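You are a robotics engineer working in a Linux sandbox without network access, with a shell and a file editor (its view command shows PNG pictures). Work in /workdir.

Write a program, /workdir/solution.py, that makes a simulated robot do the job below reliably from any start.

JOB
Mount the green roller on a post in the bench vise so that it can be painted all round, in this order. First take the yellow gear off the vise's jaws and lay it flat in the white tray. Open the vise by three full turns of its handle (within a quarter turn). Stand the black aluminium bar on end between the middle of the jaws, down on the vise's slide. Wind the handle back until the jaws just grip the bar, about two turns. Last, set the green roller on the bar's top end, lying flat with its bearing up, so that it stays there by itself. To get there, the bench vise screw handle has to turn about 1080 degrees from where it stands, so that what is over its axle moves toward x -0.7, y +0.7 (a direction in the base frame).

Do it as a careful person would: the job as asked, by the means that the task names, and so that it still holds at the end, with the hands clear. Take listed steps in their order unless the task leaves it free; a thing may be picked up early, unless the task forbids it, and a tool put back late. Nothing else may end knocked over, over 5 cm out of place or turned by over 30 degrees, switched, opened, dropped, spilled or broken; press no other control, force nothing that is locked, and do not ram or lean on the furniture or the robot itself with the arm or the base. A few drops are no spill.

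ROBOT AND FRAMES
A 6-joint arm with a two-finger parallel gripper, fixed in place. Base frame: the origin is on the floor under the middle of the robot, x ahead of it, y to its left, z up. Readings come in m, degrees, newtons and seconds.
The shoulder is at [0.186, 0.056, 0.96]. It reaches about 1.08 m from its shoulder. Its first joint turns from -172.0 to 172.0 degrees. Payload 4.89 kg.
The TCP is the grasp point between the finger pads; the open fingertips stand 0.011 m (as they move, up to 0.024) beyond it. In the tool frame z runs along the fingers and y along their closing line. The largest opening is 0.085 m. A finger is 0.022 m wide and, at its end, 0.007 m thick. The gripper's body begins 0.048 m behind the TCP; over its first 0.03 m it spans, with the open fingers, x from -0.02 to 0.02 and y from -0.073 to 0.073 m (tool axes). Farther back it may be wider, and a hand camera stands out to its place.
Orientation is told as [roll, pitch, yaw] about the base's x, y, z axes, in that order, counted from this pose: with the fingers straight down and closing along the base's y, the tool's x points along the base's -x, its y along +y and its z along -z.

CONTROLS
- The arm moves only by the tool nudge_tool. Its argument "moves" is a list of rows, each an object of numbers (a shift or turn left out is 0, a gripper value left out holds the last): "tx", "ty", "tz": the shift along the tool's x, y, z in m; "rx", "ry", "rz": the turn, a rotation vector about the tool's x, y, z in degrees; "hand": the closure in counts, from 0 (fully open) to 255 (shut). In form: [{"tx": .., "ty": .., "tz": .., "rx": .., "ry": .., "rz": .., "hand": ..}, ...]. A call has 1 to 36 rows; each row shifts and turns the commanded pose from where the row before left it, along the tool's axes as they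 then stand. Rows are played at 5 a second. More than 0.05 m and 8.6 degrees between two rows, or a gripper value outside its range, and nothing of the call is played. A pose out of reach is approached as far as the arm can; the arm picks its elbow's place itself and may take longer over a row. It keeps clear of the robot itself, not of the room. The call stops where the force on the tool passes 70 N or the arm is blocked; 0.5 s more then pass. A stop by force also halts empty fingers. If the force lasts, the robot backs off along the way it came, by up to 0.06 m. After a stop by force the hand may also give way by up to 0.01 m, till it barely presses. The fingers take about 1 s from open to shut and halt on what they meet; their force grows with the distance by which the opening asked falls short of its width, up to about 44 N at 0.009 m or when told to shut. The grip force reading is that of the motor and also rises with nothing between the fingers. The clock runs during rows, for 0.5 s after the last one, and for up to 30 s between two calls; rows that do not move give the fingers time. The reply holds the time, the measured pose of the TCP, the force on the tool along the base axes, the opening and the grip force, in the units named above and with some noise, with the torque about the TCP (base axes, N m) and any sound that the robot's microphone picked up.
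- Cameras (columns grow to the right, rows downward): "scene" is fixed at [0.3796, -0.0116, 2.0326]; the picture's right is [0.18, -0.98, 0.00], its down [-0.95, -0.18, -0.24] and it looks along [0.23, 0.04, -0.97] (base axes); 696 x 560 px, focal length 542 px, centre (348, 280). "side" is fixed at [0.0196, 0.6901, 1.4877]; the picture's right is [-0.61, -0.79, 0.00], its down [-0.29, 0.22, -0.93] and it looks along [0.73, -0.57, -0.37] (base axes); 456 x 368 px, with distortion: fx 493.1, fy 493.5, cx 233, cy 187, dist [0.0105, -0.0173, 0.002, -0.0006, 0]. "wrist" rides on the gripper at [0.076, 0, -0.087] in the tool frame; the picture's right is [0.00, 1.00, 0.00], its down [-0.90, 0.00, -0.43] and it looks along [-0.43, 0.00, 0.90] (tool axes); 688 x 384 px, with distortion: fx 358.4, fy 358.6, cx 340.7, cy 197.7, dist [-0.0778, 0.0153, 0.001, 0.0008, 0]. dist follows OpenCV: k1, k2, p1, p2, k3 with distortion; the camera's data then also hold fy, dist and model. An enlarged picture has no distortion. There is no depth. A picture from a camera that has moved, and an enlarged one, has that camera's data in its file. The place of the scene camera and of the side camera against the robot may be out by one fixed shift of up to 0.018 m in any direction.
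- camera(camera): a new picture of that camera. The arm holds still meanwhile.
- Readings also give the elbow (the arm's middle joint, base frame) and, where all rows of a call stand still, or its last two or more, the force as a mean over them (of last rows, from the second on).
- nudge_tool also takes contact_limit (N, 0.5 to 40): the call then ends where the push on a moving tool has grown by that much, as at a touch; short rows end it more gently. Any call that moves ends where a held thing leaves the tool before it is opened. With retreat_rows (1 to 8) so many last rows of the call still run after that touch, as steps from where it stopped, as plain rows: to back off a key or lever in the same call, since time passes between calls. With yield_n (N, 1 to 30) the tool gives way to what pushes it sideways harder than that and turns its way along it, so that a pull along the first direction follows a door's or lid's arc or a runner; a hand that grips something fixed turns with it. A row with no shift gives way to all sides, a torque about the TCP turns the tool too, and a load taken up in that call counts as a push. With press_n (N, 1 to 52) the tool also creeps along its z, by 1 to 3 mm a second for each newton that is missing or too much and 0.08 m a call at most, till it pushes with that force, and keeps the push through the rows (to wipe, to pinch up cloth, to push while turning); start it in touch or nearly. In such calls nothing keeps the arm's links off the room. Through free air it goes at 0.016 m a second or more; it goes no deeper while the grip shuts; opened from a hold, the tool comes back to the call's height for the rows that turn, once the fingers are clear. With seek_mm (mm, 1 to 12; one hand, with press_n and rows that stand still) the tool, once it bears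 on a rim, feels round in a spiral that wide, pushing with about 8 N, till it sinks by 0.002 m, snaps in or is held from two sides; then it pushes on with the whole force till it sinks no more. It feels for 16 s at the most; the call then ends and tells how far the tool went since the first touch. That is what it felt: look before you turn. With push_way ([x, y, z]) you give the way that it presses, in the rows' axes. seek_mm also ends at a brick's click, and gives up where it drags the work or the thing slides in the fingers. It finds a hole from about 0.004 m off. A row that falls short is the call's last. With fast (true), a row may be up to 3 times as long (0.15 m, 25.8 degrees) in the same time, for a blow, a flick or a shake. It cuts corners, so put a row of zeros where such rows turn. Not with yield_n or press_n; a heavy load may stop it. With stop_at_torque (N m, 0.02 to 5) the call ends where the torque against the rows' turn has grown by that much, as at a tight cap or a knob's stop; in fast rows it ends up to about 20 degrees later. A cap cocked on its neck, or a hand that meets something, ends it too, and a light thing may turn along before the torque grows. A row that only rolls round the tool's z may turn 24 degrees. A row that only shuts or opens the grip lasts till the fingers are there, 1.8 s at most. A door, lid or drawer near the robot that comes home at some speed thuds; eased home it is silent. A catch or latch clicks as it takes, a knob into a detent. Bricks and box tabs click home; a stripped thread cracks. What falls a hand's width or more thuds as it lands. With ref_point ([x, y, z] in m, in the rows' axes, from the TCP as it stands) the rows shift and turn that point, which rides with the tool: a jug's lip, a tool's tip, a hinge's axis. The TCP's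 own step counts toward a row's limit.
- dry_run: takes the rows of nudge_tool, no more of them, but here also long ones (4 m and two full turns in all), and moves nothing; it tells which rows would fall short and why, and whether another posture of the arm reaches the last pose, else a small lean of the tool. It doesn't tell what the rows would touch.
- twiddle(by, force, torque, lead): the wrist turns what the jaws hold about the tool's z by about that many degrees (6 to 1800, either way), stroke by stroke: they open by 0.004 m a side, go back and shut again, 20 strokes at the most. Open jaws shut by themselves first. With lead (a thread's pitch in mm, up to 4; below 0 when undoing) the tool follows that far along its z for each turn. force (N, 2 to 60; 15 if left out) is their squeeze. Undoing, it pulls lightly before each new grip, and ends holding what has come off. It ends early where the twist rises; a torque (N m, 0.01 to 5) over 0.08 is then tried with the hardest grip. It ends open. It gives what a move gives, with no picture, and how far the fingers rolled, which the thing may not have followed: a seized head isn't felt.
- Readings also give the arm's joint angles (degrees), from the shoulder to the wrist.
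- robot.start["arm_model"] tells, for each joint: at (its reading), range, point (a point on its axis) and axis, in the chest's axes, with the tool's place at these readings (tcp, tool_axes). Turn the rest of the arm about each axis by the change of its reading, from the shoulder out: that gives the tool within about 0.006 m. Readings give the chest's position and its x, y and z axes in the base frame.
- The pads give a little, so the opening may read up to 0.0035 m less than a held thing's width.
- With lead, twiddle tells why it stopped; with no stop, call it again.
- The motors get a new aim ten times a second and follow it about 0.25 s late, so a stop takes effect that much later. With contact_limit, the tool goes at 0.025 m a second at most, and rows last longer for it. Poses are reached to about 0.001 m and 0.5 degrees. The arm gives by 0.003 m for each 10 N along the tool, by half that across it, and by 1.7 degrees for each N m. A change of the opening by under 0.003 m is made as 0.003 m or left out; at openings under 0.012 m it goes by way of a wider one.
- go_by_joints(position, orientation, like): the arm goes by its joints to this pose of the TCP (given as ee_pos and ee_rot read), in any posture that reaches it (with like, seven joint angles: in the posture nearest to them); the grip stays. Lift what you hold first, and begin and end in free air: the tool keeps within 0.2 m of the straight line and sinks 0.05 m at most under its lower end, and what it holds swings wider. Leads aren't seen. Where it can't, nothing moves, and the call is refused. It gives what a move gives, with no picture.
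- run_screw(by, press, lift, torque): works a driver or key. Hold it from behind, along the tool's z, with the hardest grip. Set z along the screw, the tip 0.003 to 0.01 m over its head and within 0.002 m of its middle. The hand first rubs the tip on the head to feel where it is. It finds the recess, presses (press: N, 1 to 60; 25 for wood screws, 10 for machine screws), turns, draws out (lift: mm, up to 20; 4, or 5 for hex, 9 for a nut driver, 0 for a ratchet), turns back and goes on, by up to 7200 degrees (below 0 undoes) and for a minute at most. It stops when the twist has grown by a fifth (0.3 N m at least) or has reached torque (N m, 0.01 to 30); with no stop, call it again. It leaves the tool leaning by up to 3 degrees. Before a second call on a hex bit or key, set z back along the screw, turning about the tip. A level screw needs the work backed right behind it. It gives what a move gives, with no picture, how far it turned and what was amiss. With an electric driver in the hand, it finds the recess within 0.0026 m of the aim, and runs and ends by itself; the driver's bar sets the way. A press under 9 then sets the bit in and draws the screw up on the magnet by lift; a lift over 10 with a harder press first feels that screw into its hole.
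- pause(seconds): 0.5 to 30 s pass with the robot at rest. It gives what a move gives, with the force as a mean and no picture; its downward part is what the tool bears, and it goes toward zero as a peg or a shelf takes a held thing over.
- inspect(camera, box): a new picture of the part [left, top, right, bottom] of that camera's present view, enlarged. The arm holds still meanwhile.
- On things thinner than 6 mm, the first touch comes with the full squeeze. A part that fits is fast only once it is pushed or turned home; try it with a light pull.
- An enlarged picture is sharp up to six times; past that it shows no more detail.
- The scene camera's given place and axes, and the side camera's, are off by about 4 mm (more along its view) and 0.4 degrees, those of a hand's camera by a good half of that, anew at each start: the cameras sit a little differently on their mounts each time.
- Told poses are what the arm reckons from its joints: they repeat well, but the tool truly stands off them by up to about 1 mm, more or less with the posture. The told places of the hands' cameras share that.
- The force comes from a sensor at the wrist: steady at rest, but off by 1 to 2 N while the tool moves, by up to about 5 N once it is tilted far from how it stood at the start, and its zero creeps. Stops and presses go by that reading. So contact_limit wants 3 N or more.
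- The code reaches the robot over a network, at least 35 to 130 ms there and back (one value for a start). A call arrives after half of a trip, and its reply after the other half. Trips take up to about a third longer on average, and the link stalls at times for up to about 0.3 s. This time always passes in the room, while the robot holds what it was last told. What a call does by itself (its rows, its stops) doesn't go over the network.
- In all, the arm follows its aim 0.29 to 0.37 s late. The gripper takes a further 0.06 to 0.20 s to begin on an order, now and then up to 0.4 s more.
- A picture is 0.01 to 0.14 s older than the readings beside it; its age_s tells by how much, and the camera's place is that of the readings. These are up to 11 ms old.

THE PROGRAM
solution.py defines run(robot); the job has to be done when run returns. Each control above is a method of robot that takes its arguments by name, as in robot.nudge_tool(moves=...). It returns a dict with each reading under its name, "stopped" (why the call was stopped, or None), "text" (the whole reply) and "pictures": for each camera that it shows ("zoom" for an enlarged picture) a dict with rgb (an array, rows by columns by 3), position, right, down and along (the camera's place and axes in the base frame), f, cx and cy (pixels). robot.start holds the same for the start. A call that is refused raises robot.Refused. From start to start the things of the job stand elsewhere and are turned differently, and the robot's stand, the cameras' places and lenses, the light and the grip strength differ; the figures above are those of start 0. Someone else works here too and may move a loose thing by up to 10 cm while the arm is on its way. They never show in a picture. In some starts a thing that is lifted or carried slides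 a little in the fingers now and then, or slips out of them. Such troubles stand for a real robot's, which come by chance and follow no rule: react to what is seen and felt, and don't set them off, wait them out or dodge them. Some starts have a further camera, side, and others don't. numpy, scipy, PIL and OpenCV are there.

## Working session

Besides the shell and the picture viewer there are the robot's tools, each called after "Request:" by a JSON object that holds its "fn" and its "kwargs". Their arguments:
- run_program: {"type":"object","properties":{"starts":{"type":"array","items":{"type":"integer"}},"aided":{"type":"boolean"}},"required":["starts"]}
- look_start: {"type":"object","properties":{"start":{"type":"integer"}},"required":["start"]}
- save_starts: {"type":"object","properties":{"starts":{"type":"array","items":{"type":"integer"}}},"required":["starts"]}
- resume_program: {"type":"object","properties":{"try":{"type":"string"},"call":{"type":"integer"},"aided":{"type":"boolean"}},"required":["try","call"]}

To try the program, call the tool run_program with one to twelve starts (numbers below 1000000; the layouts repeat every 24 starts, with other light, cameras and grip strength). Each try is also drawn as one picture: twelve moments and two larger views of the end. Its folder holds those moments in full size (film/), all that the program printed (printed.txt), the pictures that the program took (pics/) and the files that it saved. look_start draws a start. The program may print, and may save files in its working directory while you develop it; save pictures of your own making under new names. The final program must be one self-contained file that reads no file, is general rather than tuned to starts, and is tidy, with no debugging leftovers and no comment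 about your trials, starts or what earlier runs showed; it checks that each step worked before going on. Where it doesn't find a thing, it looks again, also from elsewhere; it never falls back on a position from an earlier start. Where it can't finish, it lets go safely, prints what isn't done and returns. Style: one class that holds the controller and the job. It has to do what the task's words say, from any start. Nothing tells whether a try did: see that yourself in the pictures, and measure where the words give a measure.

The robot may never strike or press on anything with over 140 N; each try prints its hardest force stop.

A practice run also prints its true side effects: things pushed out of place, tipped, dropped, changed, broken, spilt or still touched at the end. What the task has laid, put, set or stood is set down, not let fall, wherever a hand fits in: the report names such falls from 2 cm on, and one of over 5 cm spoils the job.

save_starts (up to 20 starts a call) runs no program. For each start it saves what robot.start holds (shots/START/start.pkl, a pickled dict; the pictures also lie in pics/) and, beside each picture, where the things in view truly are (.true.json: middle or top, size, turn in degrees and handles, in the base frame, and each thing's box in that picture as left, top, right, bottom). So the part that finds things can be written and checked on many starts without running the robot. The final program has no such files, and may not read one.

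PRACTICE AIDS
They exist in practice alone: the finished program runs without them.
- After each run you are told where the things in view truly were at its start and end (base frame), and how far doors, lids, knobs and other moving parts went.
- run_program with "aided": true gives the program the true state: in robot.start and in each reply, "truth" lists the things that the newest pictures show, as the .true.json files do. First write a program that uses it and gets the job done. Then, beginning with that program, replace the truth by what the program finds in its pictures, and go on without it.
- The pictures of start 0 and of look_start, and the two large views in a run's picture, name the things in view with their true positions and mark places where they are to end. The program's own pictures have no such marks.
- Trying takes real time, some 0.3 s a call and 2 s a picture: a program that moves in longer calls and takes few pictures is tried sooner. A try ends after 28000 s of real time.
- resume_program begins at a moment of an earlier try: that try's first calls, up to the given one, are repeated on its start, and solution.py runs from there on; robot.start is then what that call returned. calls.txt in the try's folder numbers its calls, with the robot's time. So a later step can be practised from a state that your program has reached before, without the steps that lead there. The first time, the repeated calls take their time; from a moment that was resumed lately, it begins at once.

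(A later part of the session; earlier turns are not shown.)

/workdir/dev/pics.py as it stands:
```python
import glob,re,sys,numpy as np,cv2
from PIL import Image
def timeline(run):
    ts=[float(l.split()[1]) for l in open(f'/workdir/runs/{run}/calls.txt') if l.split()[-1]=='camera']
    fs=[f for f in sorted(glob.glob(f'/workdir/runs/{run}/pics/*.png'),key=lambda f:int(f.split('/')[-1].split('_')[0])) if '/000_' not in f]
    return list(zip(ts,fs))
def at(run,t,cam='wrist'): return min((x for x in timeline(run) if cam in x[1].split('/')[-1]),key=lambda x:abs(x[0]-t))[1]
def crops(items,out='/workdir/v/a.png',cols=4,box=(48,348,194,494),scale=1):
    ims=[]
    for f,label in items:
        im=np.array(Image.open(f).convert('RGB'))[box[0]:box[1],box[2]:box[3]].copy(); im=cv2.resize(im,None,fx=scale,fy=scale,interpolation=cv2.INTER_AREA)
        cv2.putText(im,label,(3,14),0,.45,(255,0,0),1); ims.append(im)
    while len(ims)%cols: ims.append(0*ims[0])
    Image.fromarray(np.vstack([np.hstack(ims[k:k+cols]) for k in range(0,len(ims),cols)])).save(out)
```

Request:
{"fn": "run_program", "kwargs": {"starts": [148,149,150,151,152,153,154,155,156,157,158,159]}}

```text
start 148: the program ran to its end; ended at 254 s after 101 calls; force stops 0; side effects: none; picture: runs/038_start148/film.png
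truly, at the start (base frame, m): printed gear middle [0.474, -0.658, 1.051], turned -135.0 degrees; flake tray top [0.968, -0.161, 0.889], turned 152.0 degrees; bench vise screw handle middle [0.411, -0.713, 0.927], turned to 360.0 degrees (shut -1080.0, open 5400.0); profile offcut middle [0.673, -0.462, 0.895], turned 144.0 degrees; bench vise jaws top [0.468, -0.656, 0.977], turned -135.0 degrees; printed roller middle [0.82, -0.311, 0.893], turned -135.0 degrees
truly, at the end (base frame, m): printed gear middle [0.969, -0.16, 0.898], turned -89.0 degrees; flake tray top [0.968, -0.161, 0.889], turned 152.0 degrees; bench vise screw handle middle [0.394, -0.701, 0.932], turned to 690.4 degrees (shut -1080.0, open 5400.0); profile offcut middle [0.465, -0.659, 1.025], turned -45.0 degrees; bench vise jaws top [0.468, -0.656, 0.977], turned -135.0 degrees; printed roller middle [0.466, -0.658, 1.093], turned -173.0 degrees; second printed roller bearing middle [0.466, -0.658, 1.104], slid to 0.0 (shut 0.0, open 0.006); green-trim printer print button middle [0.769, -0.739, 1.296], slid to -0.0 (shut 0.0, open 0.003); green-trim printer home button middle [0.788, -0.72, 1.296], slid to -0.0 (shut 0.0, open 0.003); bench vise jaw middle [0.485, -0.64, 0.965], slid to 0.0077 (shut -0.012, open 0.06); green-trim printer unload button middle [0.807, -0.701, 1.296], slid to -0.0 (shut 0.0, open 0.003); green-trim printer load button middle [0.826, -0.682, 1.296], slid to -0.0 (shut 0.0, open 0.003); green-trim printer heat button middle [0.845, -0.663, 1.296], slid to -0.0 (shut 0.0, open 0.003); green-trim printer print head middle [0.834, -0.629, 1.103], slid to 0.0 (shut -0.08, open 0.14); green-trim printer feed tube middle [0.874, -0.53, 1.244]; green-trim printer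 gantry middle [0.864, -0.629, 1.1], slid to -0.0 (shut -0.09, open 0.095)
truly, parts that move: bench vise screw handle turns from -1080 (shut) to 5400 (open) degrees: 360 at the start, 360 to 1438.8 on the way, 690.4 at the end; bench vise jaw slides from -12 (shut) to 60 (open) mm: 4 at the start, 4 to 16 on the way, 7.7 at the end; green-trim printer print button slides from 0 (shut) to 3 (open) mm: -0 at the start, -0 to -0 on the way, -0 at the end; green-trim printer home button slides from 0 (shut) to 3 (open) mm: -0 at the start, -0 to -0 on the way, -0 at the end; green-trim printer unload button slides from 0 (shut) to 3 (open) mm: -0 at the start, -0 to -0 on the way, -0 at the end; green-trim printer print head slides from -80 (shut) to 140 (open) mm: 0 at the start, 0 to 0 on the way, 0 at the end; green-trim printer load button slides from 0 (shut) to 3 (open) mm: -0 at the start, -0 to -0 on the way, -0 at the end; green-trim printer heat button slides from 0 (shut) to 3 (open) mm: -0 at the start, -0 to -0 on the way, -0 at the end
The roller is mounted on the bar.

start 149: the program ran to its end; ended at 261 s after 109 calls; force stops 0; side effects: none; picture: runs/038_start149/film.png
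truly, at the start (base frame, m): printed gear middle [0.37, -0.5, 1.051], turned 180.0 degrees; flake tray top [0.98, -0.505, 0.889], turned -90.0 degrees; bench vise screw handle middle [0.286, -0.495, 0.927], turned to 360.0 degrees (shut -1080.0, open 5400.0); profile offcut middle [0.77, -0.515, 0.895], turned -70.0 degrees; bench vise jaws top [0.367, -0.495, 0.977], turned 180.0 degrees; printed roller middle [0.86, -0.5, 0.893], turned 180.0 degrees; bench vise jaw middle [0.394, -0.495, 0.965], slid to 0.004 (shut -0.012, open 0.06); green-trim printer print button middle [0.521, -0.767, 1.296], slid to -0.0 (shut 0.0, open 0.003); green-trim printer home button middle [0.548, -0.767, 1.296], slid to -0.0 (shut 0.0, open 0.003); green-trim printer unload button middle [0.575, -0.767, 1.296], slid to -0.0 (shut 0.0, open 0.003); green-trim printer load button middle [0.602, -0.767, 1.296], slid to -0.0 (shut 0.0, open 0.003)
truly, at the end (base frame, m): printed gear middle [0.964, -0.497, 0.898], turned 151.0 degrees; flake tray top [0.98, -0.505, 0.889], turned -90.0 degrees; bench vise screw handle middle [0.283, -0.474, 0.932], turned to 690.8 degrees (shut -1080.0, open 5400.0); profile offcut middle [0.363, -0.494, 1.025], turned -91.0 degrees; printed roller middle [0.363, -0.495, 1.093], turned 150.0 degrees; second printed roller bearing middle [0.363, -0.495, 1.104], slid to 0.0 (shut 0.0, open 0.006); bench vise jaw middle [0.39, -0.495, 0.965], slid to 0.0077 (shut -0.012, open 0.06); green-trim printer print button middle [0.521, -0.767, 1.296], slid to -0.0 (shut 0.0, open 0.003); green-trim printer home button middle [0.548, -0.767, 1.296], slid to -0.0 (shut 0.0, open 0.003); green-trim printer unload button middle [0.575, -0.767, 1.296],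 slid to -0.0 (shut 0.0, open 0.003); green-trim printer load button middle [0.602, -0.767, 1.296], slid to -0.0 (shut 0.0, open 0.003); green-trim printer heat button middle [0.629, -0.767, 1.296], slid to -0.0 (shut 0.0, open 0.003); green-trim printer print head middle [0.645, -0.734, 1.103], slid to 0.0 (shut -0.08, open 0.14); test cube middle [0.615, -0.675, 0.973], turned -170.0 degrees
truly, parts that move: bench vise screw handle turns from -1080 (shut) to 5400 (open) degrees: 360 at the start, 360 to 1441.7 on the way, 690.8 at the end; bench vise jaw slides from -12 (shut) to 60 (open) mm: 4 at the start, 4 to 16 on the way, 7.7 at the end; green-trim printer print button slides from 0 (shut) to 3 (open) mm: -0 at the start, -0 to -0 on the way, -0 at the end; green-trim printer home button slides from 0 (shut) to 3 (open) mm: -0 at the start, -0 to -0 on the way, -0 at the end; green-trim printer unload button slides from 0 (shut) to 3 (open) mm: -0 at the start, -0 to -0 on the way, -0 at the end; green-trim printer load button slides from 0 (shut) to 3 (open) mm: -0 at the start, -0 to -0 on the way, -0 at the end; green-trim printer print head slides from -80 (shut) to 140 (open) mm: 0 at the start, 0 to 0 on the way, 0 at the end; green-trim printer heat button slides from 0 (shut) to 3 (open) mm: -0 at the start, -0 to -0 on the way, -0 at the end
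The roller is mounted on the bar.

start 150: the program ran to its end; ended at 278 s after 119 calls; force stops 0; side effects: none; picture: runs/038_start150/film.png
truly, at the start (base frame, m): printed gear middle [0.545, -0.375, 1.051], turned -135.0 degrees; flake tray top [1.005, 0.089, 0.889], turned 119.0 degrees; bench vise screw handle middle [0.482, -0.43, 0.927], turned to 360.0 degrees (shut -1080.0, open 5400.0); profile offcut middle [0.799, -0.082, 0.895], turned -120.0 degrees; bench vise jaws top [0.539, -0.373, 0.977], turned -135.0 degrees; printed roller middle [0.891, -0.028, 0.893], turned -135.0 degrees
truly, at the end (base frame, m): printed gear middle [1.004, 0.088, 0.898], turned -138.0 degrees; flake tray top [1.005, 0.089, 0.889], turned 119.0 degrees; bench vise screw handle middle [0.465, -0.418, 0.932], turned to 691.3 degrees (shut -1080.0, open 5400.0); profile offcut middle [0.537, -0.376, 1.025], turned -45.0 degrees; bench vise jaws top [0.539, -0.373, 0.977], turned -135.0 degrees; printed roller middle [0.537, -0.378, 1.093], turned -173.0 degrees; second printed roller bearing middle [0.537, -0.378, 1.104], slid to 0.0 (shut 0.0, open 0.006); bench vise jaw middle [0.556, -0.357, 0.965], slid to 0.0077 (shut -0.012, open 0.06); green-trim printer print button middle [0.84, -0.456, 1.296], slid to -0.0 (shut 0.0, open 0.003); green-trim printer home button middle [0.859, -0.437, 1.296], slid to -0.0 (shut 0.0, open 0.003); green-trim printer unload button middle [0.878, -0.418, 1.296], slid to -0.0 (shut 0.0, open 0.003); green-trim printer load button middle [0.897, -0.399, 1.296], slid to -0.0 (shut 0.0, open 0.003); green-trim printer heat button middle [0.916, -0.38, 1.296], slid to -0.0 (shut 0.0, open 0.003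); green-trim printer print head middle [0.904, -0.346, 1.103], slid to 0.0 (shut -0.08, open 0.14); test cube middle [0.842, -0.325, 0.973], turned -125.0 degrees
truly, parts that move: bench vise screw handle turns from -1080 (shut) to 5400 (open) degrees: 360 at the start, 360 to 1438.9 on the way, 691.3 at the end; bench vise jaw slides from -12 (shut) to 60 (open) mm: 4 at the start, 4 to 16 on the way, 7.7 at the end; green-trim printer print button slides from 0 (shut) to 3 (open) mm: -0 at the start, -0 to -0 on the way, -0 at the end; green-trim printer home button slides from 0 (shut) to 3 (open) mm: -0 at the start, -0 to -0 on the way, -0 at the end; green-trim printer unload button slides from 0 (shut) to 3 (open) mm: -0 at the start, -0 to -0 on the way, -0 at the end; green-trim printer print head slides from -80 (shut) to 140 (open) mm: 0 at the start, 0 to 0 on the way, 0 at the end; green-trim printer load button slides from 0 (shut) to 3 (open) mm: -0 at the start, -0 to -0 on the way, -0 at the end; green-trim printer heat button slides from 0 (shut) to 3 (open) mm: -0 at the start, -0 to -0 on the way, -0 at the end
The roller is mounted on the bar.

start 151: the program ran to its end; ended at 285 s after 123 calls; force stops 0; side effects: none; picture: runs/038_start151/film.png
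truly, at the start (base frame, m): printed gear middle [0.6, 0.27, 1.051], turned -90.0 degrees; flake tray top [0.6, 0.874, 0.889], turned 167.0 degrees; bench vise screw handle middle [0.595, 0.186, 0.927], turned to 360.0 degrees (shut -1080.0, open 5400.0); profile offcut middle [0.562, 0.628, 0.895], turned -110.0 degrees; bench vise jaws top [0.595, 0.267, 0.977], turned -90.0 degrees; printed roller middle [0.6, 0.76, 0.893], turned -90.0 degrees; bench vise jaw middle [0.595, 0.294, 0.965], slid to 0.004 (shut -0.012, open 0.06)
truly, at the end (base frame, m): printed gear middle [0.599, 0.874, 0.898], turned -89.0 degrees; flake tray top [0.6, 0.874, 0.889], turned 167.0 degrees; bench vise screw handle middle [0.57, 0.183, 0.934], turned to 685.2 degrees (shut -1080.0, open 5400.0); profile offcut middle [0.592, 0.263, 1.025], turned 180.0 degrees; bench vise jaws top [0.595, 0.267, 0.977], turned -90.0 degrees; printed roller middle [0.593, 0.263, 1.093], turned -127.0 degrees; second printed roller bearing middle [0.593, 0.263, 1.104], slid to 0.0 (shut 0.0, open 0.006); bench vise jaw middle [0.595, 0.291, 0.965], slid to 0.0076 (shut -0.012, open 0.06); green-trim printer print button middle [0.867, 0.421, 1.296], slid to -0.0 (shut 0.0, open 0.003); green-trim printer home button middle [0.867, 0.448, 1.296], slid to -0.0 (shut 0.0, open 0.003); green-trim printer unload button middle [0.867, 0.475, 1.296], slid to -0.0 (shut 0.0, open 0.003); green-trim printer load button middle [0.867, 0.502, 1.296], slid to -0.0 (shut 0.0, open 0.003); green-trim printer heat button middle [0.867, 0.529, 1.296], slid to -0.0 (shut 0.0, open 0.003); green-trim printer print head middle [0.834, 0.545, 1.103], slid to 0.0 (shut -0.08, open 0.14); test cube middle [0.775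, 0.515, 0.973], turned -80.0 degrees; green-trim printer power switch middle [0.945, 0.326, 0.96], turned to -12.0 degrees (shut -12.0, open 12.0)
truly, parts that move: bench vise screw handle turns from -1080 (shut) to 5400 (open) degrees: 360 at the start, 360 to 1438.5 on the way, 685.2 at the end; bench vise jaw slides from -12 (shut) to 60 (open) mm: 4 at the start, 4 to 16 on the way, 7.6 at the end; green-trim printer print button slides from 0 (shut) to 3 (open) mm: -0 at the start, -0 to -0 on the way, -0 at the end; green-trim printer home button slides from 0 (shut) to 3 (open) mm: -0 at the start, -0 to -0 on the way, -0 at the end; green-trim printer unload button slides from 0 (shut) to 3 (open) mm: -0 at the start, -0 to -0 on the way, -0 at the end; green-trim printer print head slides from -80 (shut) to 140 (open) mm: 0 at the start, 0 to 0 on the way, 0 at the end; green-trim printer load button slides from 0 (shut) to 3 (open) mm: -0 at the start, -0 to -0 on the way, -0 at the end; green-trim printer heat button slides from 0 (shut) to 3 (open) mm: -0 at the start, -0 to -0 on the way, -0 at the end
The roller is mounted on the bar.

start 152: the program ran to its end; ended at 277 s after 120 calls; force stops 0; side effects: none; picture: runs/038_start152/film.png
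truly, at the start (base frame, m): printed gear middle [0.55, 0.32, 1.051], turned -90.0 degrees; flake tray top [0.555, 0.93, 0.889], turned 0.0 degrees; bench vise screw handle middle [0.545, 0.236, 0.927], turned to 360.0 degrees (shut -1080.0, open 5400.0); profile offcut middle [0.597, 0.571, 0.895], turned 94.0 degrees; bench vise jaws top [0.545, 0.317, 0.977], turned -90.0 degrees; printed roller middle [0.55, 0.81, 0.893], turned -90.0 degrees
truly, at the end (base frame, m): printed gear middle [0.556, 0.916, 0.898], turned -159.0 degrees; flake tray top [0.555, 0.93, 0.889], turned 0.0 degrees; bench vise screw handle middle [0.525, 0.233, 0.932], turned to 691.9 degrees (shut -1080.0, open 5400.0); profile offcut middle [0.545, 0.313, 1.025], turned -180.0 degrees; bench vise jaws top [0.545, 0.317, 0.977], turned -90.0 degrees; printed roller middle [0.545, 0.314, 1.093], turned 173.0 degrees; second printed roller bearing middle [0.545, 0.314, 1.104], slid to 0.0 (shut 0.0, open 0.006); green-trim printer print button middle [0.817, 0.471, 1.296], slid to -0.0 (shut 0.0, open 0.003); bench vise jaw middle [0.545, 0.34, 0.965], slid to 0.0077 (shut -0.012, open 0.06); green-trim printer home button middle [0.817, 0.498, 1.296], slid to -0.0 (shut 0.0, open 0.003); green-trim printer unload button middle [0.817, 0.525, 1.296], slid to -0.0 (shut 0.0, open 0.003); green-trim printer load button middle [0.817, 0.552, 1.296], slid to -0.0 (shut 0.0, open 0.003); green-trim printer heat button middle [0.817, 0.579, 1.296], slid to -0.0 (shut 0.0, open 0.003); green-trim printer print head middle [0.784, 0.595, 1.103], slid to 0.0 (shut -0.08, open 0.14); green-trim printer feed tube middle [0.743, 0.693, 1.244]; green-trim printer gantry middle [0.806, 0.615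, 1.1], slid to -0.0 (shut -0.09, open 0.095)
truly, parts that move: bench vise screw handle turns from -1080 (shut) to 5400 (open) degrees: 360 at the start, 360 to 1440.1 on the way, 691.9 at the end; bench vise jaw slides from -12 (shut) to 60 (open) mm: 4 at the start, 4 to 16 on the way, 7.7 at the end; green-trim printer print button slides from 0 (shut) to 3 (open) mm: -0 at the start, -0 to -0 on the way, -0 at the end; green-trim printer home button slides from 0 (shut) to 3 (open) mm: -0 at the start, -0 to -0 on the way, -0 at the end; green-trim printer unload button slides from 0 (shut) to 3 (open) mm: -0 at the start, -0 to -0 on the way, -0 at the end; green-trim printer print head slides from -80 (shut) to 140 (open) mm: 0 at the start, 0 to 0 on the way, 0 at the end; green-trim printer load button slides from 0 (shut) to 3 (open) mm: -0 at the start, -0 to -0 on the way, -0 at the end; green-trim printer heat button slides from 0 (shut) to 3 (open) mm: -0 at the start, -0 to -0 on the way, -0 at the end
The roller is mounted on the bar.

start 153: the program ran to its end; ended at 334 s after 142 calls; force stops 0; side effects: none; picture: runs/038_start153/film.png
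truly, at the start (base frame, m): printed gear middle [0.544, -0.445, 1.051], turned -135.0 degrees; flake tray top [1.0, -0.006, 0.889], turned 134.0 degrees; bench vise screw handle middle [0.482, -0.501, 0.927], turned to 360.0 degrees (shut -1080.0, open 5400.0); profile offcut middle [0.833, -0.222, 0.895], turned -145.0 degrees; bench vise jaws top [0.539, -0.444, 0.977], turned -135.0 degrees; printed roller middle [0.891, -0.099, 0.893], turned -135.0 degrees
truly, at the end (base frame, m): printed gear middle [0.999, -0.006, 0.898], turned -75.0 degrees; flake tray top [1.0, -0.006, 0.889], turned 134.0 degrees; bench vise screw handle middle [0.464, -0.489, 0.932], turned to 690.8 degrees (shut -1080.0, open 5400.0); profile offcut middle [0.535, -0.446, 1.025], turned -45.0 degrees; printed roller middle [0.534, -0.446, 1.093], turned -173.0 degrees; second printed roller bearing middle [0.534, -0.446, 1.104], slid to 0.0 (shut 0.0, open 0.006); green-trim printer print button middle [0.84, -0.527, 1.296], slid to -0.0 (shut 0.0, open 0.003); green-trim printer home button middle [0.859, -0.508, 1.296], slid to -0.0 (shut 0.0, open 0.003); bench vise jaw middle [0.555, -0.427, 0.965], slid to 0.0077 (shut -0.012, open 0.06); green-trim printer unload button middle [0.878, -0.489, 1.296], slid to -0.0 (shut 0.0, open 0.003); green-trim printer load button middle [0.897, -0.47, 1.296], slid to -0.0 (shut 0.0, open 0.003); green-trim printer heat button middle [0.916, -0.451, 1.296], slid to -0.0 (shut 0.0, open 0.003); green-trim printer print head middle [0.904, -0.416, 1.103], slid to 0.0 (shut -0.08, open 0.14); green-trim printer feed tube middle [0.945, -0.318, 1.244]; green-trim printer gantry middle [0.934, -0.417, 1.1], slid to -0.0 (shut -0.09, open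 0.095); test cube middle [0.841, -0.396, 0.973], turned -125.0 degrees
truly, parts that move: bench vise screw handle turns from -1080 (shut) to 5400 (open) degrees: 360 at the start, 360 to 1438.1 on the way, 690.8 at the end; bench vise jaw slides from -12 (shut) to 60 (open) mm: 4 at the start, 4 to 16 on the way, 7.7 at the end; green-trim printer print button slides from 0 (shut) to 3 (open) mm: -0 at the start, -0 to -0 on the way, -0 at the end; green-trim printer home button slides from 0 (shut) to 3 (open) mm: -0 at the start, -0 to -0 on the way, -0 at the end; green-trim printer unload button slides from 0 (shut) to 3 (open) mm: -0 at the start, -0 to -0 on the way, -0 at the end; green-trim printer print head slides from -80 (shut) to 140 (open) mm: 0 at the start, 0 to 0 on the way, 0 at the end; green-trim printer load button slides from 0 (shut) to 3 (open) mm: -0 at the start, -0 to -0 on the way, -0 at the end; green-trim printer heat button slides from 0 (shut) to 3 (open) mm: -0 at the start, -0 to -0 on the way, -0 at the end
The roller is mounted on the bar.

start 154: the program ran to its end; ended at 305 s after 141 calls; force stops 0; side effects: none; picture: runs/038_start154/film.png
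truly, at the start (base frame, m): printed gear middle [0.445, 0.615, 1.051], turned -45.0 degrees; flake tray top [0.017, 1.05, 0.889], turned 45.0 degrees; bench vise screw handle middle [0.501, 0.553, 0.927], turned to 360.0 degrees (shut -1080.0, open 5400.0); profile offcut middle [0.205, 0.916, 0.895], turned 149.0 degrees; printed roller middle [0.099, 0.962, 0.893], turned -45.0 degrees
truly, at the end (base frame, m): printed gear middle [0.016, 1.051, 0.898], turned -4.0 degrees; flake tray top [0.017, 1.05, 0.889], turned 45.0 degrees; bench vise screw handle middle [0.488, 0.535, 0.932], turned to 690.5 degrees (shut -1080.0, open 5400.0); profile offcut middle [0.445, 0.606, 1.025], turned 45.0 degrees; bench vise jaws top [0.444, 0.61, 0.977], turned -45.0 degrees; printed roller middle [0.445, 0.606, 1.093], turned -39.0 degrees; second printed roller bearing middle [0.445, 0.606, 1.104], slid to 0.0 (shut 0.0, open 0.006); bench vise jaw middle [0.427, 0.626, 0.965], slid to 0.0077 (shut -0.012, open 0.06); green-trim printer print button middle [0.527, 0.911, 1.296], slid to -0.0 (shut 0.0, open 0.003); green-trim printer home button middle [0.508, 0.93, 1.296], slid to -0.0 (shut 0.0, open 0.003); green-trim printer unload button middle [0.489, 0.949, 1.296], slid to -0.0 (shut 0.0, open 0.003); green-trim printer load button middle [0.47, 0.968, 1.296], slid to -0.0 (shut 0.0, open 0.003); green-trim printer heat button middle [0.451, 0.987, 1.296], slid to -0.0 (shut 0.0, open 0.003); green-trim printer print head middle [0.416, 0.975, 1.103], slid to 0.0 (shut -0.08, open 0.14); test cube middle [0.396, 0.912, 0.973], turned -35.0 degrees
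truly, parts that move: bench vise screw handle turns from -1080 (shut) to 5400 (open) degrees: 360 at the start, 360 to 1438.5 on the way, 690.5 at the end; bench vise jaw slides from -12 (shut) to 60 (open) mm: 4 at the start, 4 to 16 on the way, 7.7 at the end; green-trim printer print button slides from 0 (shut) to 3 (open) mm: -0 at the start, -0 to -0 on the way, -0 at the end; green-trim printer home button slides from 0 (shut) to 3 (open) mm: -0 at the start, -0 to -0 on the way, -0 at the end; green-trim printer unload button slides from 0 (shut) to 3 (open) mm: -0 at the start, -0 to -0 on the way, -0 at the end; green-trim printer print head slides from -80 (shut) to 140 (open) mm: 0 at the start, 0 to 0 on the way, 0 at the end; green-trim printer load button slides from 0 (shut) to 3 (open) mm: -0 at the start, -0 to -0 on the way, -0 at the end; green-trim printer heat button slides from 0 (shut) to 3 (open) mm: -0 at the start, -0 to -0 on the way, -0 at the end
The roller is mounted on the bar.

start 155: the program ran to its end; ended at 247 s after 106 calls; force stops 0; side effects: none; picture: runs/038_start155/film.png
truly, at the start (base frame, m): printed gear middle [0.615, -0.445, 1.051], turned -135.0 degrees; flake tray top [1.044, -0.008, 0.889], turned 47.0 degrees; bench vise screw handle middle [0.553, -0.501, 0.927], turned to 360.0 degrees (shut -1080.0, open 5400.0); profile offcut middle [0.827, -0.242, 0.895], turned 166.0 degrees; bench vise jaws top [0.61, -0.444, 0.977], turned -135.0 degrees; printed roller middle [0.962, -0.099, 0.893], turned -135.0 degrees
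truly, at the end (base frame, m): printed gear middle [1.045, -0.007, 0.898], turned -89.0 degrees; flake tray top [1.044, -0.008, 0.889], turned 47.0 degrees; bench vise screw handle middle [0.536, -0.489, 0.932], turned to 691.4 degrees (shut -1080.0, open 5400.0); profile offcut middle [0.606, -0.446, 1.025], turned -44.0 degrees; printed roller middle [0.607, -0.445, 1.093], turned -165.0 degrees; second printed roller bearing middle [0.607, -0.445, 1.104], slid to 0.0 (shut 0.0, open 0.006); bench vise jaw middle [0.626, -0.427, 0.965], slid to 0.0077 (shut -0.012, open 0.06); green-trim printer print button middle [0.911, -0.527, 1.296], slid to -0.0 (shut 0.0, open 0.003); green-trim printer home button middle [0.93, -0.508, 1.296], slid to -0.0 (shut 0.0, open 0.003); green-trim printer unload button middle [0.949, -0.489, 1.296], slid to -0.0 (shut 0.0, open 0.003); green-trim printer load button middle [0.968, -0.47, 1.296], slid to -0.0 (shut 0.0, open 0.003); green-trim printer heat button middle [0.987, -0.451, 1.296], slid to -0.0 (shut 0.0, open 0.003)
truly, parts that move: bench vise screw handle turns from -1080 (shut) to 5400 (open) degrees: 360 at the start, 360 to 1439.1 on the way, 691.4 at the end; bench vise jaw slides from -12 (shut) to 60 (open) mm: 4 at the start, 4 to 16 on the way, 7.7 at the end; green-trim printer print button slides from 0 (shut) to 3 (open) mm: -0 at the start, -0 to -0 on the way, -0 at the end; green-trim printer home button slides from 0 (shut) to 3 (open) mm: -0 at the start, -0 to -0 on the way, -0 at the end; green-trim printer unload button slides from 0 (shut) to 3 (open) mm: -0 at the start, -0 to -0 on the way, -0 at the end; green-trim printer print head slides from -80 (shut) to 140 (open) mm: 0 at the start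, 0 to 0 on the way, 0 at the end; green-trim printer load button slides from 0 (shut) to 3 (open) mm: -0 at the start, -0 to -0 on the way, -0 at the end; green-trim printer heat button slides from 0 (shut) to 3 (open) mm: -0 at the start, -0 to -0 on the way, -0 at the end
The roller is mounted on the bar.

start 156: the program ran to its end; ended at 287 s after 115 calls; force stops 0; side effects: none; picture: runs/038_start156/film.png
truly, at the start (base frame, m): printed gear middle [0.27, -0.5, 1.051], turned -180.0 degrees; flake tray top [0.88, -0.505, 0.889], turned -90.0 degrees; bench vise screw handle middle [0.187, -0.495, 0.927], turned to 360.0 degrees (shut -1080.0, open 5400.0); profile offcut middle [0.522, -0.524, 0.895], turned 146.0 degrees; bench vise jaws top [0.267, -0.495, 0.977], turned -180.0 degrees; printed roller middle [0.76, -0.5, 0.893], turned -180.0 degrees
truly, at the end (base frame, m): printed gear middle [0.882, -0.507, 0.898], turned -128.0 degrees; flake tray top [0.88, -0.505, 0.889], turned -90.0 degrees; bench vise screw handle middle [0.183, -0.474, 0.932], turned to 691.0 degrees (shut -1080.0, open 5400.0); profile offcut middle [0.263, -0.495, 1.025], turned 90.0 degrees; bench vise jaws top [0.267, -0.495, 0.977], turned -180.0 degrees; printed roller middle [0.264, -0.495, 1.093], turned 142.0 degrees; second printed roller bearing middle [0.264, -0.495, 1.104], slid to 0.0 (shut 0.0, open 0.006); bench vise jaw middle [0.291, -0.495, 0.965], slid to 0.0077 (shut -0.012, open 0.06); green-trim printer print button middle [0.421, -0.767, 1.296], slid to -0.0 (shut 0.0, open 0.003); green-trim printer home button middle [0.448, -0.767, 1.296], slid to -0.0 (shut 0.0, open 0.003); green-trim printer unload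 button middle [0.475, -0.767, 1.296], slid to -0.0 (shut 0.0, open 0.003); green-trim printer load button middle [0.502, -0.767, 1.296], slid to -0.0 (shut 0.0, open 0.003); green-trim printer heat button middle [0.529, -0.767, 1.296], slid to -0.0 (shut 0.0, open 0.003); green-trim printer print head middle [0.545, -0.734, 1.103], slid to 0.0 (shut -0.08, open 0.14); test cube middle [0.515, -0.675, 0.973], turned -170.0 degrees; green-trim printer gantry middle [0.566, -0.756, 1.1], slid to -0.0 (shut -0.09, open 0.095)
truly, parts that move: bench vise screw handle turns from -1080 (shut) to 5400 (open) degrees: 360 at the start, 360 to 1440.7 on the way, 691 at the end; bench vise jaw slides from -12 (shut) to 60 (open) mm: 4 at the start, 4 to 16 on the way, 7.7 at the end; green-trim printer print button slides from 0 (shut) to 3 (open) mm: -0 at the start, -0 to -0 on the way, -0 at the end; green-trim printer home button slides from 0 (shut) to 3 (open) mm: -0 at the start, -0 to -0 on the way, -0 at the end; green-trim printer unload button slides from 0 (shut) to 3 (open) mm: -0 at the start, -0 to -0 on the way, -0 at the end; green-trim printer print head slides from -80 (shut) to 140 (open) mm: 0 at the start, 0 to 0 on the way, 0 at the end; green-trim printer load button slides from 0 (shut) to 3 (open) mm: -0 at the start, -0 to -0 on the way, -0 at the end; green-trim printer heat button slides from 0 (shut) to 3 (open) mm: -0 at the start, -0 to -0 on the way, -0 at the end
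The roller is mounted on the bar.

start 157: the program ran to its end; ended at 244 s after 100 calls; force stops 0; side effects: none; picture: runs/038_start157/film.png
truly, at the start (base frame, m): printed gear middle [0.615, -0.092, 1.051], turned -135.0 degrees; flake tray top [1.05, 0.336, 0.889], turned -45.0 degrees; bench vise screw handle middle [0.553, -0.147, 0.927], turned to 360.0 degrees (shut -1080.0, open 5400.0); profile offcut middle [0.817, 0.135, 0.895], turned 85.0 degrees; bench vise jaws top [0.61, -0.09, 0.977], turned -135.0 degrees; printed roller middle [0.962, 0.255, 0.893], turned -135.0 degrees; bench vise jaw middle [0.629, -0.071, 0.965], slid to 0.004 (shut -0.012, open 0.06)
truly, at the end (base frame, m): printed gear middle [1.032, 0.33, 0.898], turned 172.0 degrees; flake tray top [1.05, 0.336, 0.889], turned -45.0 degrees; bench vise screw handle middle [0.535, -0.135, 0.932], turned to 691.0 degrees (shut -1080.0, open 5400.0); profile offcut middle [0.607, -0.093, 1.025], turned -50.0 degrees; bench vise jaws top [0.61, -0.09, 0.977], turned -135.0 degrees; printed roller middle [0.609, -0.094, 1.093], turned -173.0 degrees; second printed roller bearing middle [0.609, -0.094, 1.104], slid to 0.0 (shut 0.0, open 0.006); bench vise jaw middle [0.626, -0.074, 0.965], slid to 0.0077 (shut -0.012, open 0.06); green-trim printer print button middle [0.911, -0.174, 1.296], slid to -0.0 (shut 0.0, open 0.003); green-trim printer home button middle [0.93, -0.154, 1.296], slid to -0.0 (shut 0.0, open 0.003); green-trim printer unload button middle [0.949, -0.135, 1.296], slid to -0.0 (shut 0.0, open 0.003); green-trim printer load button middle [0.968, -0.116, 1.296], slid to -0.0 (shut 0.0, open 0.003); green-trim printer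 heat button middle [0.987, -0.097, 1.296], slid to -0.0 (shut 0.0, open 0.003); green-trim printer print head middle [0.975, -0.063, 1.103], slid to 0.0 (shut -0.08, open 0.14); test cube middle [0.912, -0.042, 0.973], turned -125.0 degrees; green-trim printer gantry middle [1.005, -0.063, 1.1], slid to -0.0 (shut -0.09, open 0.095)
truly, parts that move: bench vise screw handle turns from -1080 (shut) to 5400 (open) degrees: 360 at the start, 360 to 1439.1 on the way, 691 at the end; bench vise jaw slides from -12 (shut) to 60 (open) mm: 4 at the start, 4 to 16 on the way, 7.7 at the end; green-trim printer print button slides from 0 (shut) to 3 (open) mm: -0 at the start, -0 to -0 on the way, -0 at the end; green-trim printer home button slides from 0 (shut) to 3 (open) mm: -0 at the start, -0 to -0 on the way, -0 at the end; green-trim printer unload button slides from 0 (shut) to 3 (open) mm: -0 at the start, -0 to -0 on the way, -0 at the end; green-trim printer print head slides from -80 (shut) to 140 (open) mm: 0 at the start, 0 to 0 on the way, 0 at the end; green-trim printer load button slides from 0 (shut) to 3 (open) mm: -0 at the start, -0 to -0 on the way, -0 at the end; green-trim printer heat button slides from 0 (shut) to 3 (open) mm: -0 at the start, -0 to -0 on the way, -0 at the end
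The roller is mounted on the bar.

start 158: the program ran to its end; ended at 269 s after 114 calls; force stops 0; side effects: none; picture: runs/038_start158/film.png
truly, at the start (base frame, m): printed gear middle [0.615, -0.163, 1.051], turned -135.0 degrees; flake tray top [1.05, 0.265, 0.889], turned -45.0 degrees; bench vise screw handle middle [0.553, -0.218, 0.927], turned to 360.0 degrees (shut -1080.0, open 5400.0); profile offcut middle [0.871, 0.043, 0.895], turned -166.0 degrees; bench vise jaws top [0.61, -0.161, 0.977], turned -135.0 degrees; printed roller middle [0.962, 0.184, 0.893], turned -135.0 degrees
truly, at the end (base frame, m): printed gear middle [1.056, 0.259, 0.898], turned -88.0 degrees; flake tray top [1.05, 0.265, 0.889], turned -45.0 degrees; bench vise screw handle middle [0.535, -0.206, 0.932], turned to 690.9 degrees (shut -1080.0, open 5400.0); profile offcut middle [0.605, -0.162, 1.025], turned 135.0 degrees; printed roller middle [0.605, -0.161, 1.093], turned -165.0 degrees; second printed roller bearing middle [0.605, -0.161, 1.104], slid to 0.0 (shut 0.0, open 0.006); bench vise jaw middle [0.626, -0.144, 0.965], slid to 0.0077 (shut -0.012, open 0.06); green-trim printer print button middle [0.911, -0.244, 1.296], slid to -0.0 (shut 0.0, open 0.003); green-trim printer home button middle [0.93, -0.225, 1.296], slid to -0.0 (shut 0.0, open 0.003); green-trim printer unload button middle [0.949, -0.206, 1.296], slid to -0.0 (shut 0.0, open 0.003); green-trim printer load button middle [0.968, -0.187, 1.296], slid to -0.0 (shut 0.0, open 0.003); green-trim printer heat button middle [0.987, -0.168, 1.296], slid to -0.0 (shut 0.0, open 0.003); green-trim printer print head middle [0.975, -0.133, 1.103], slid to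 0.0 (shut -0.08, open 0.14); test cube middle [0.912, -0.113, 0.973], turned -125.0 degrees; green-trim printer gantry middle [1.005, -0.134, 1.1], slid to -0.0 (shut -0.09, open 0.095); green-trim printer power switch middle [0.899, -0.367, 0.96], turned to -12.0 degrees (shut -12.0, open 12.0)
truly, parts that move: bench vise screw handle turns from -1080 (shut) to 5400 (open) degrees: 360 at the start, 360 to 1439.1 on the way, 690.9 at the end; bench vise jaw slides from -12 (shut) to 60 (open) mm: 4 at the start, 4 to 16 on the way, 7.7 at the end; green-trim printer print button slides from 0 (shut) to 3 (open) mm: -0 at the start, -0 to -0 on the way, -0 at the end; green-trim printer home button slides from 0 (shut) to 3 (open) mm: -0 at the start, -0 to -0 on the way, -0 at the end; green-trim printer unload button slides from 0 (shut) to 3 (open) mm: -0 at the start, -0 to -0 on the way, -0 at the end; green-trim printer print head slides from -80 (shut) to 140 (open) mm: 0 at the start, 0 to 0 on the way, 0 at the end; green-trim printer load button slides from 0 (shut) to 3 (open) mm: -0 at the start, -0 to -0 on the way, -0 at the end; green-trim printer heat button slides from 0 (shut) to 3 (open) mm: -0 at the start, -0 to -0 on the way, -0 at the end
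The roller is mounted on the bar.

start 159: the program ran to its end; ended at 258 s after 100 calls; force stops 0; side effects: none; picture: runs/038_start159/film.png
truly, at the start (base frame, m): printed gear middle [0.6, 0.27, 1.051], turned -90.0 degrees; flake tray top [0.605, 0.88, 0.889], turned 0.0 degrees; bench vise screw handle middle [0.595, 0.186, 0.927], turned to 360.0 degrees (shut -1080.0, open 5400.0); profile offcut middle [0.58, 0.524, 0.895], turned -53.0 degrees; bench vise jaws top [0.595, 0.267, 0.977], turned -90.0 degrees; printed roller middle [0.6, 0.76, 0.893], turned -90.0 degrees
truly, at the end (base frame, m): printed gear middle [0.606, 0.865, 0.898], turned -150.0 degrees; flake tray top [0.605, 0.88, 0.889], turned 0.0 degrees; bench vise screw handle middle [0.574, 0.183, 0.932], turned to 691.6 degrees (shut -1080.0, open 5400.0); profile offcut middle [0.595, 0.263, 1.025], turned 0.0 degrees; bench vise jaws top [0.595, 0.267, 0.977], turned -90.0 degrees; printed roller middle [0.595, 0.262, 1.093], turned -135.0 degrees; second printed roller bearing middle [0.595, 0.262, 1.104], slid to 0.0 (shut 0.0, open 0.006); bench vise jaw middle [0.595, 0.29, 0.965], slid to 0.0077 (shut -0.012, open 0.06); green-trim printer print button middle [0.867, 0.421, 1.296], slid to -0.0 (shut 0.0, open 0.003); green-trim printer home button middle [0.867, 0.448, 1.296], slid to -0.0 (shut 0.0, open 0.003); green-trim printer unload button middle [0.867, 0.475, 1.296], slid to -0.0 (shut 0.0, open 0.003); green-trim printer load button middle [0.867, 0.502, 1.296], slid to -0.0 (shut 0.0, open 0.003); green-trim printer heat button middle [0.867, 0.529, 1.296], slid to -0.0 (shut 0.0, open 0.003); green-trim printer print head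 middle [0.834, 0.545, 1.103], slid to 0.0 (shut -0.08, open 0.14); test cube middle [0.775, 0.515, 0.973], turned -80.0 degrees; green-trim printer gantry middle [0.856, 0.565, 1.1], slid to -0.0 (shut -0.09, open 0.095)
truly, parts that move: bench vise screw handle turns from -1080 (shut) to 5400 (open) degrees: 360 at the start, 360 to 1439.1 on the way, 691.6 at the end; bench vise jaw slides from -12 (shut) to 60 (open) mm: 4 at the start, 4 to 16 on the way, 7.7 at the end; green-trim printer print button slides from 0 (shut) to 3 (open) mm: -0 at the start, -0 to -0 on the way, -0 at the end; green-trim printer home button slides from 0 (shut) to 3 (open) mm: -0 at the start, -0 to -0 on the way, -0 at the end; green-trim printer unload button slides from 0 (shut) to 3 (open) mm: -0 at the start, -0 to -0 on the way, -0 at the end; green-trim printer print head slides from -80 (shut) to 140 (open) mm: 0 at the start, 0 to 0 on the way, 0 at the end; green-trim printer load button slides from 0 (shut) to 3 (open) mm: -0 at the start, -0 to -0 on the way, -0 at the end; green-trim printer heat button slides from 0 (shut) to 3 (open) mm: -0 at the start, -0 to -0 on the way, -0 at the end
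The roller is mounted on the bar.
```

```bash
cd /workdir && python3 dev/brief.py 037 | grep -v push; python3 dev/brief.py 038 | grep -v push; ls runs/036_start138/pics | head -5
```

```text
== 135 cal 0.47 err -0.2,-1.1,-0.1 |gear dz0.4 gap17.3 gap29.0 |bar dz0.6 post0.54 post0.59 |roller dz-0.1 
== 141 cal 0.51 err 0.2,0.4,-0.0 |gear dz0.7 gap17.5 gap29.2 |bar dz-0.1 post0.58 post0.60 |roller LOST#91 |roller dz0.1 
== 142 cal 0.52 err -0.5,-0.2,0.0 |gear dz0.6 gap17.5 gap29.2 |bar dz0.1 post0.52 post0.54 |roller dz0.9 slid slid slid dz8.0! slid dz-0.1 slid dz8.8 |roller dz0.2 
== 143 cal 0.40 err -0.4,0.4,-0.1 |gear dz0.7 gap17.6 gap29.2 |bar dz0.3 post0.50 post0.50 |roller dz0.1 
== 144 cal 0.38 err -0.4,-0.2,0.1 |gear dz0.5 gap17.3 gap29.2 |bar slid dz-0.2 post0.47 post0.52 |roller dz-0.0 
== 145 cal 0.52 err 0.4,0.7,-0.1 |gear dz0.9 gap17.5 gap29.4 |bar dz0.5 |bar dz1.0 post0.61 post0.61 |roller dz0.4 
== 146 cal 0.59 err -0.3,-0.5,-0.4 |gear dz0.3 gap17.4 gap29.1 |bar dz-0.3 post0.55 post0.56 |roller dz0.1 
== 147 cal 0.52 err -1.6,0.8,-0.2 |gear dz0.5 gap17.2 gap29.0 |bar dz0.0 post0.54 post0.61 |roller dz0.3 
== 148 cal 0.46 err 1.1,0.6,0.1 |gear dz1.0 gap17.5 gap29.2 |bar dz-0.6 post0.54 post0.57 |roller dz0.6 
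== 149 cal 0.50 err -0.1,-0.2,0.1 |gear dz0.9 gap17.4 gap29.3 MOVED-bar |bar slid dz0.2 post0.55 post0.45 |roller dz-0.5 
== 150 cal 0.59 err -0.3,0.3,-0.2 |gear dz0.4 gap17.5 gap28.9 |bar LOST#51 MOVED-bar |bar dz-0.7 post0.61 post0.64 |roller dz-0.5 
== 151 cal 0.49 err -0.6,0.2,-0.2 |gear dz0.9 gap17.0 gap29.1 |bar slid dz-2.1 |bar slid dz0.7 post0.48 post0.53 |roller dz-0.4 
== 152 cal 0.53 err 0.6,-1.3,0.4 |gear dz1.1 gap17.4 gap29.1 |bar dz1.6 |bar dz0.8 post0.51 post0.59 |roller dz-0.2 
== 153 cal 0.50 err -0.8,0.3,-0.4 |gear dz-0.2 gap17.1 gap28.9 |bar dz0.0 |bar slid dz-3.0 |bar dz-1.6 post0.54 post0.59 |roller slid dz-2.7 
== 154 cal 0.54 err -1.8,-0.9,-0.6 |gear dz0.7 gap17.5 gap28.9 |bar dz0.5 |bar LOST#65 |bar LOST#77 |bar dz2.4 post0.58 post0.57 |roller slid dz-0.5 
== 155 cal 0.55 err -0.2,-0.1,-0.3 |gear dz0.3 gap17.3 gap29.0 MOVED-bar |bar dz2.1 post0.56 post0.51 |roller dz0.8 
== 156 cal 0.49 err 0.2,0.5,-0.2 |gear dz-1.0 gap17.3 gap29.1 |bar dz-0.4 |bar dz0.3 post0.52 post0.46 |roller dz1.6 
== 157 cal 0.42 err -0.3,0.4,-0.0 |gear dz-0.0 gap17.3 gap29.0 |bar dz-0.2 post0.49 post0.53 |roller dz0.4 
== 158 cal 0.52 err -0.3,0.7,-0.1 |gear dz0.5 gap17.6 gap29.2 |bar dz0.2 |bar dz1.0 post0.58 post0.64 |roller dz-0.0 
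== 159 cal 0.52 err -0.3,-0.8,-0.3 |gear dz1.0 gap17.4 gap29.1 |bar dz0.4 post0.52 post0.58 |roller dz0.5 
000_scene.json
000_scene.png
000_side.json
000_side.png
000_wrist.json
```

```bash
cd /workdir && grep -n "" runs/038_start151/log.txt | grep -A3 -B1 "push_on" | tail -8 | cut -c1-150; python3 dev/brief.py 038 | grep -A1 "== 151"; sed -n '/take roller/,$p' runs/037_start142/log.txt | cut -c1-210 | head -60
```

```text
76: #96 [234] push_on_handle -> [-0.0967 -0.8004  0.9   ] ang 344 (0.0s)
77: #97 [235] push_on_handle -> [-0.2884 -2.8012  0.4   ] ang 338 (0.0s)
78: #98 [237] push_on_handle -> [0.6992 0.2029 0.    ] ang 332 (0.0s)
79: #99 [239] push_on_handle -> [ 0.5958  1.0025 -0.2   ] ang 326 (0.0s)
80: #100 [240] push_on_handle -> [ 1.4788  5.1062 -1.    ] ang 320 (0.0s)
81:   #104 [248] look_at (0.009778, 0, 1.042) bar -5 (82, 90, 98, 262, 270, 278) -> wrist tool P[   2.4  -57.9 1203.2] y-98 t4.6 (0.2s)
82:   #104 [248] measure_post -> (P[  10.2   -1.3 1025. ] y90 t90.0, 0.5252)  (0.0s)
83: #104 [248] bar_stands -> True post [ 0.0102 -0.0013  1.085 ] (0.2s)
== 151 cal 0.49 err -0.6,0.2,-0.2 |gear dz0.9 gap17.0 gap29.1 |bar slid dz-2.1 |bar slid dz0.7 post0.48 post0.53 |roller dz-0.4 
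     push 0.6 -0.2 -0.2 0.5 2.5 1.1 1.4 -0.3 2.6 3.3 6.9
 #87 [218] take roller -> (arr(29, 4, 4), P[  10.6   -3.2 1109.8] y-90 t20.0, True) grip [ 5.9  0.  24.2] load P[-486.6    4.7  885.7] y120 t0.1 gap 0.0500 39.7N (0.4s)
   #90 [225] has_slid -> False grip [ 5.9  0.  24.2] load P[  10.6   -2.7 1103.3] y90 t0.6 gap 0.0500 40.1N (0.6s)
     #92 STOP stopped in row 11: the force on the tool changed by as much as was ask [0.2 0.6 2.1] 0.05
   #92 [230] lower P[  10.6   -3.2 1109.8] y-90 t20.0 0.006 -> True dz 0.9 (0.0s)
   #93 [230] has_slid -> True grip [ 5.1 -0.  19.1] load P[  10.1   -1.7 1091. ] y90 t12.9 gap 0.0500 40.0N (0.5s)
   #94 [232] plan_release -> (arr(5, 4, 4), P[  10.6    2.3 1104.5] y-90 t7.0)  (0.0s)
   #97 [234] has_slid -> True grip [ 4.8  0.  25.9] load P[  11.4   -0.1 1095.4] y90 t11.6 gap 0.0500 39.7N (0.4s)
   #97 [234] plan_release -> (arr(4, 4, 4), P[  10.6   -4.2 1111.1] y-90 t18.6)  (0.0s)
   #100 [236] has_slid -> True grip [ 4.4  0.  19.8] load P[  10.4   -1.9 1108. ] y90 t11.9 gap 0.0500 40.3N (0.5s)
   #100 [236] plan_release -> (arr(4, 4, 4), P[  10.6    1.6 1105.2] y-90 t6.8)  (0.0s)
   #103 [239] has_slid -> False grip [ 4.4  0.  19.8] load P[  11.1   -0.4 1101.9] y90 t0.0 gap 0.0500 39.3N (0.5s)
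     #105 STOP stopped in row 3: the force on the tool changed by as much as was aske [-0.1  0.   1.5] 0.05
     #106 STOP stopped in row 4: the force on the tool changed by as much as was aske [0.1 0.2 1.5] 0.05
   #106 [244] lower P[  10.6    1.6 1105.2] y-90 t6.8 0.006 -> False dz 8.0 (0.0s)
   #107 [245] plan_release -> (arr(3, 4, 4), P[  10.6    1.6 1105.2] y-90 t6.8)  (0.0s)
   #110 [246] has_slid -> True grip [ 4.7  0.  25.9] load P[  10.1    0.1 1095.2] y90 t11.3 gap 0.0500 39.8N (0.5s)
   #110 [246] plan_release -> (arr(4, 4, 4), P[  10.6   -4.2 1111.1] y-90 t18.5)  (0.0s)
   #113 [249] has_slid -> False grip [ 4.7  0.  25.9] load P[  11.7   -0.6 1102.1] y90 t0.1 gap 0.0500 39.4N (0.5s)
     #115 STOP stopped in row 12: the force on the tool changed by as much as was ask [-0.6  0.9  2.3] 0.05
   #115 [254] lower P[  10.6   -4.2 1111.1] y-90 t18.5 0.006 -> True dz -0.1 (0.0s)
   #116 [254] has_slid -> True grip [ 5.1 -0.  19.1] load P[  10.4   -2.6 1091.2] y90 t11.8 gap 0.0500 39.3N (0.5s)
   #117 [256] plan_release -> (arr(21, 4, 4), P[-280.    -7.1  904.6] y-90 t6.5)  (0.0s)
     #120 STOP stopped in row 12: the force on the tool changed by as much as was ask [-0.5  0.1  0.3] 0.0493
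     #121 STOP stopped in row 7: the force on the tool changed by as much as was aske [ 0.2 -0.3  1.5] 0.0493
     #122 STOP stopped in row 4: the force on the tool changed by as much as was aske [0.  0.1 1.8] 0.0493
   #122 [268] lower P[-280.    -7.1  904.6] y-90 t6.5 0.018 -> True dz 8.8 (0.0s)
 #124 [271] deliver -> False  (4.1s)
     #127 [276] look_at [-0.2807 -0.0093  0.8938] roller -> wrist tool P[-259.5   11.5 1002.1] y-136 t24.9 (0.1s)
     #127 [276] search roller -> (P[-280.    -8.3  885. ] y0 t0.0, 0.964)  (0.0s)
   #127 [276] find roller -> P[-280.    -8.3  885. ] y0 t0.0  (0.1s)
   #127 [276] plan_transfer roller -> (P[-281.2   -8.8  908.8] y22 t10.0, arr(20, 4, 4), P[   9.3   -0.5 1108.8] y-0 t10.0, True)  (0.5s)
     #130 [284] refine roller P[-280.    -8.3  885. ] y0 t0.0 -> (P[-280.1   -7.3  885. ] y0 t0.0, 0.856)  (0.0s)
   #130 [284] has_moved roller -> False  (0.0s)
 #132 [288] take roller -> (arr(20, 4, 4), P[   9.3   -0.5 1108.8] y-0 t10.0, True) grip [-2.8  0.  23.7] load P[-279.8   -8.1  885.3] y-158 t0.3 gap 0.0497 39.6N (0.7s)
   #135 [294] has_slid -> False grip [-2.8  0.  23.7] load P[  10.5    0.2 1102. ] y-180 t0.3 gap 0.0497 40.0N (0.6s)
     #137 STOP stopped in row 11: the force on the tool changed by as much as was ask [0.6 0.3 1.3] 0.0497
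   #137 [299] lower P[   9.3   -0.5 1108.8] y-0 t10.0 0.006 -> True dz 0.2 (0.0s)
   #138 [299] has_slid -> False grip [-2.8  0.  23.7] load P[  11.2   -0.2 1085.2] y-180 t0.1 gap 0.0497 39.8N (0.6s)
 #140 [303] deliver -> True  (1.3s)
   #143 [306] look_at [ 0.0112 -0.0002  1.0852] roller -> wrist tool P[ -10.5  -21.3 1254.4] y45 t25.3 (0.0s)
   #143 [306] search roller -> (P[  10.6    0.  1085. ] y0 t0.0, 0.964)  (0.1s)
 #143 [306] find roller -> P[  10.6    0.  1085. ] y0 t0.0  (0.1s)
```

```bash
cd /workdir && python3 - <<'EOF'
import sys; sys.path.insert(0,'dev')
from pics import *
run='037_start142'
crops([(at(run,t),str(t)) for t in (225,230,234,236,239,246,249,254)],box=(130,384,200,480),cols=4)
EOF
```

```text
(no output)
```

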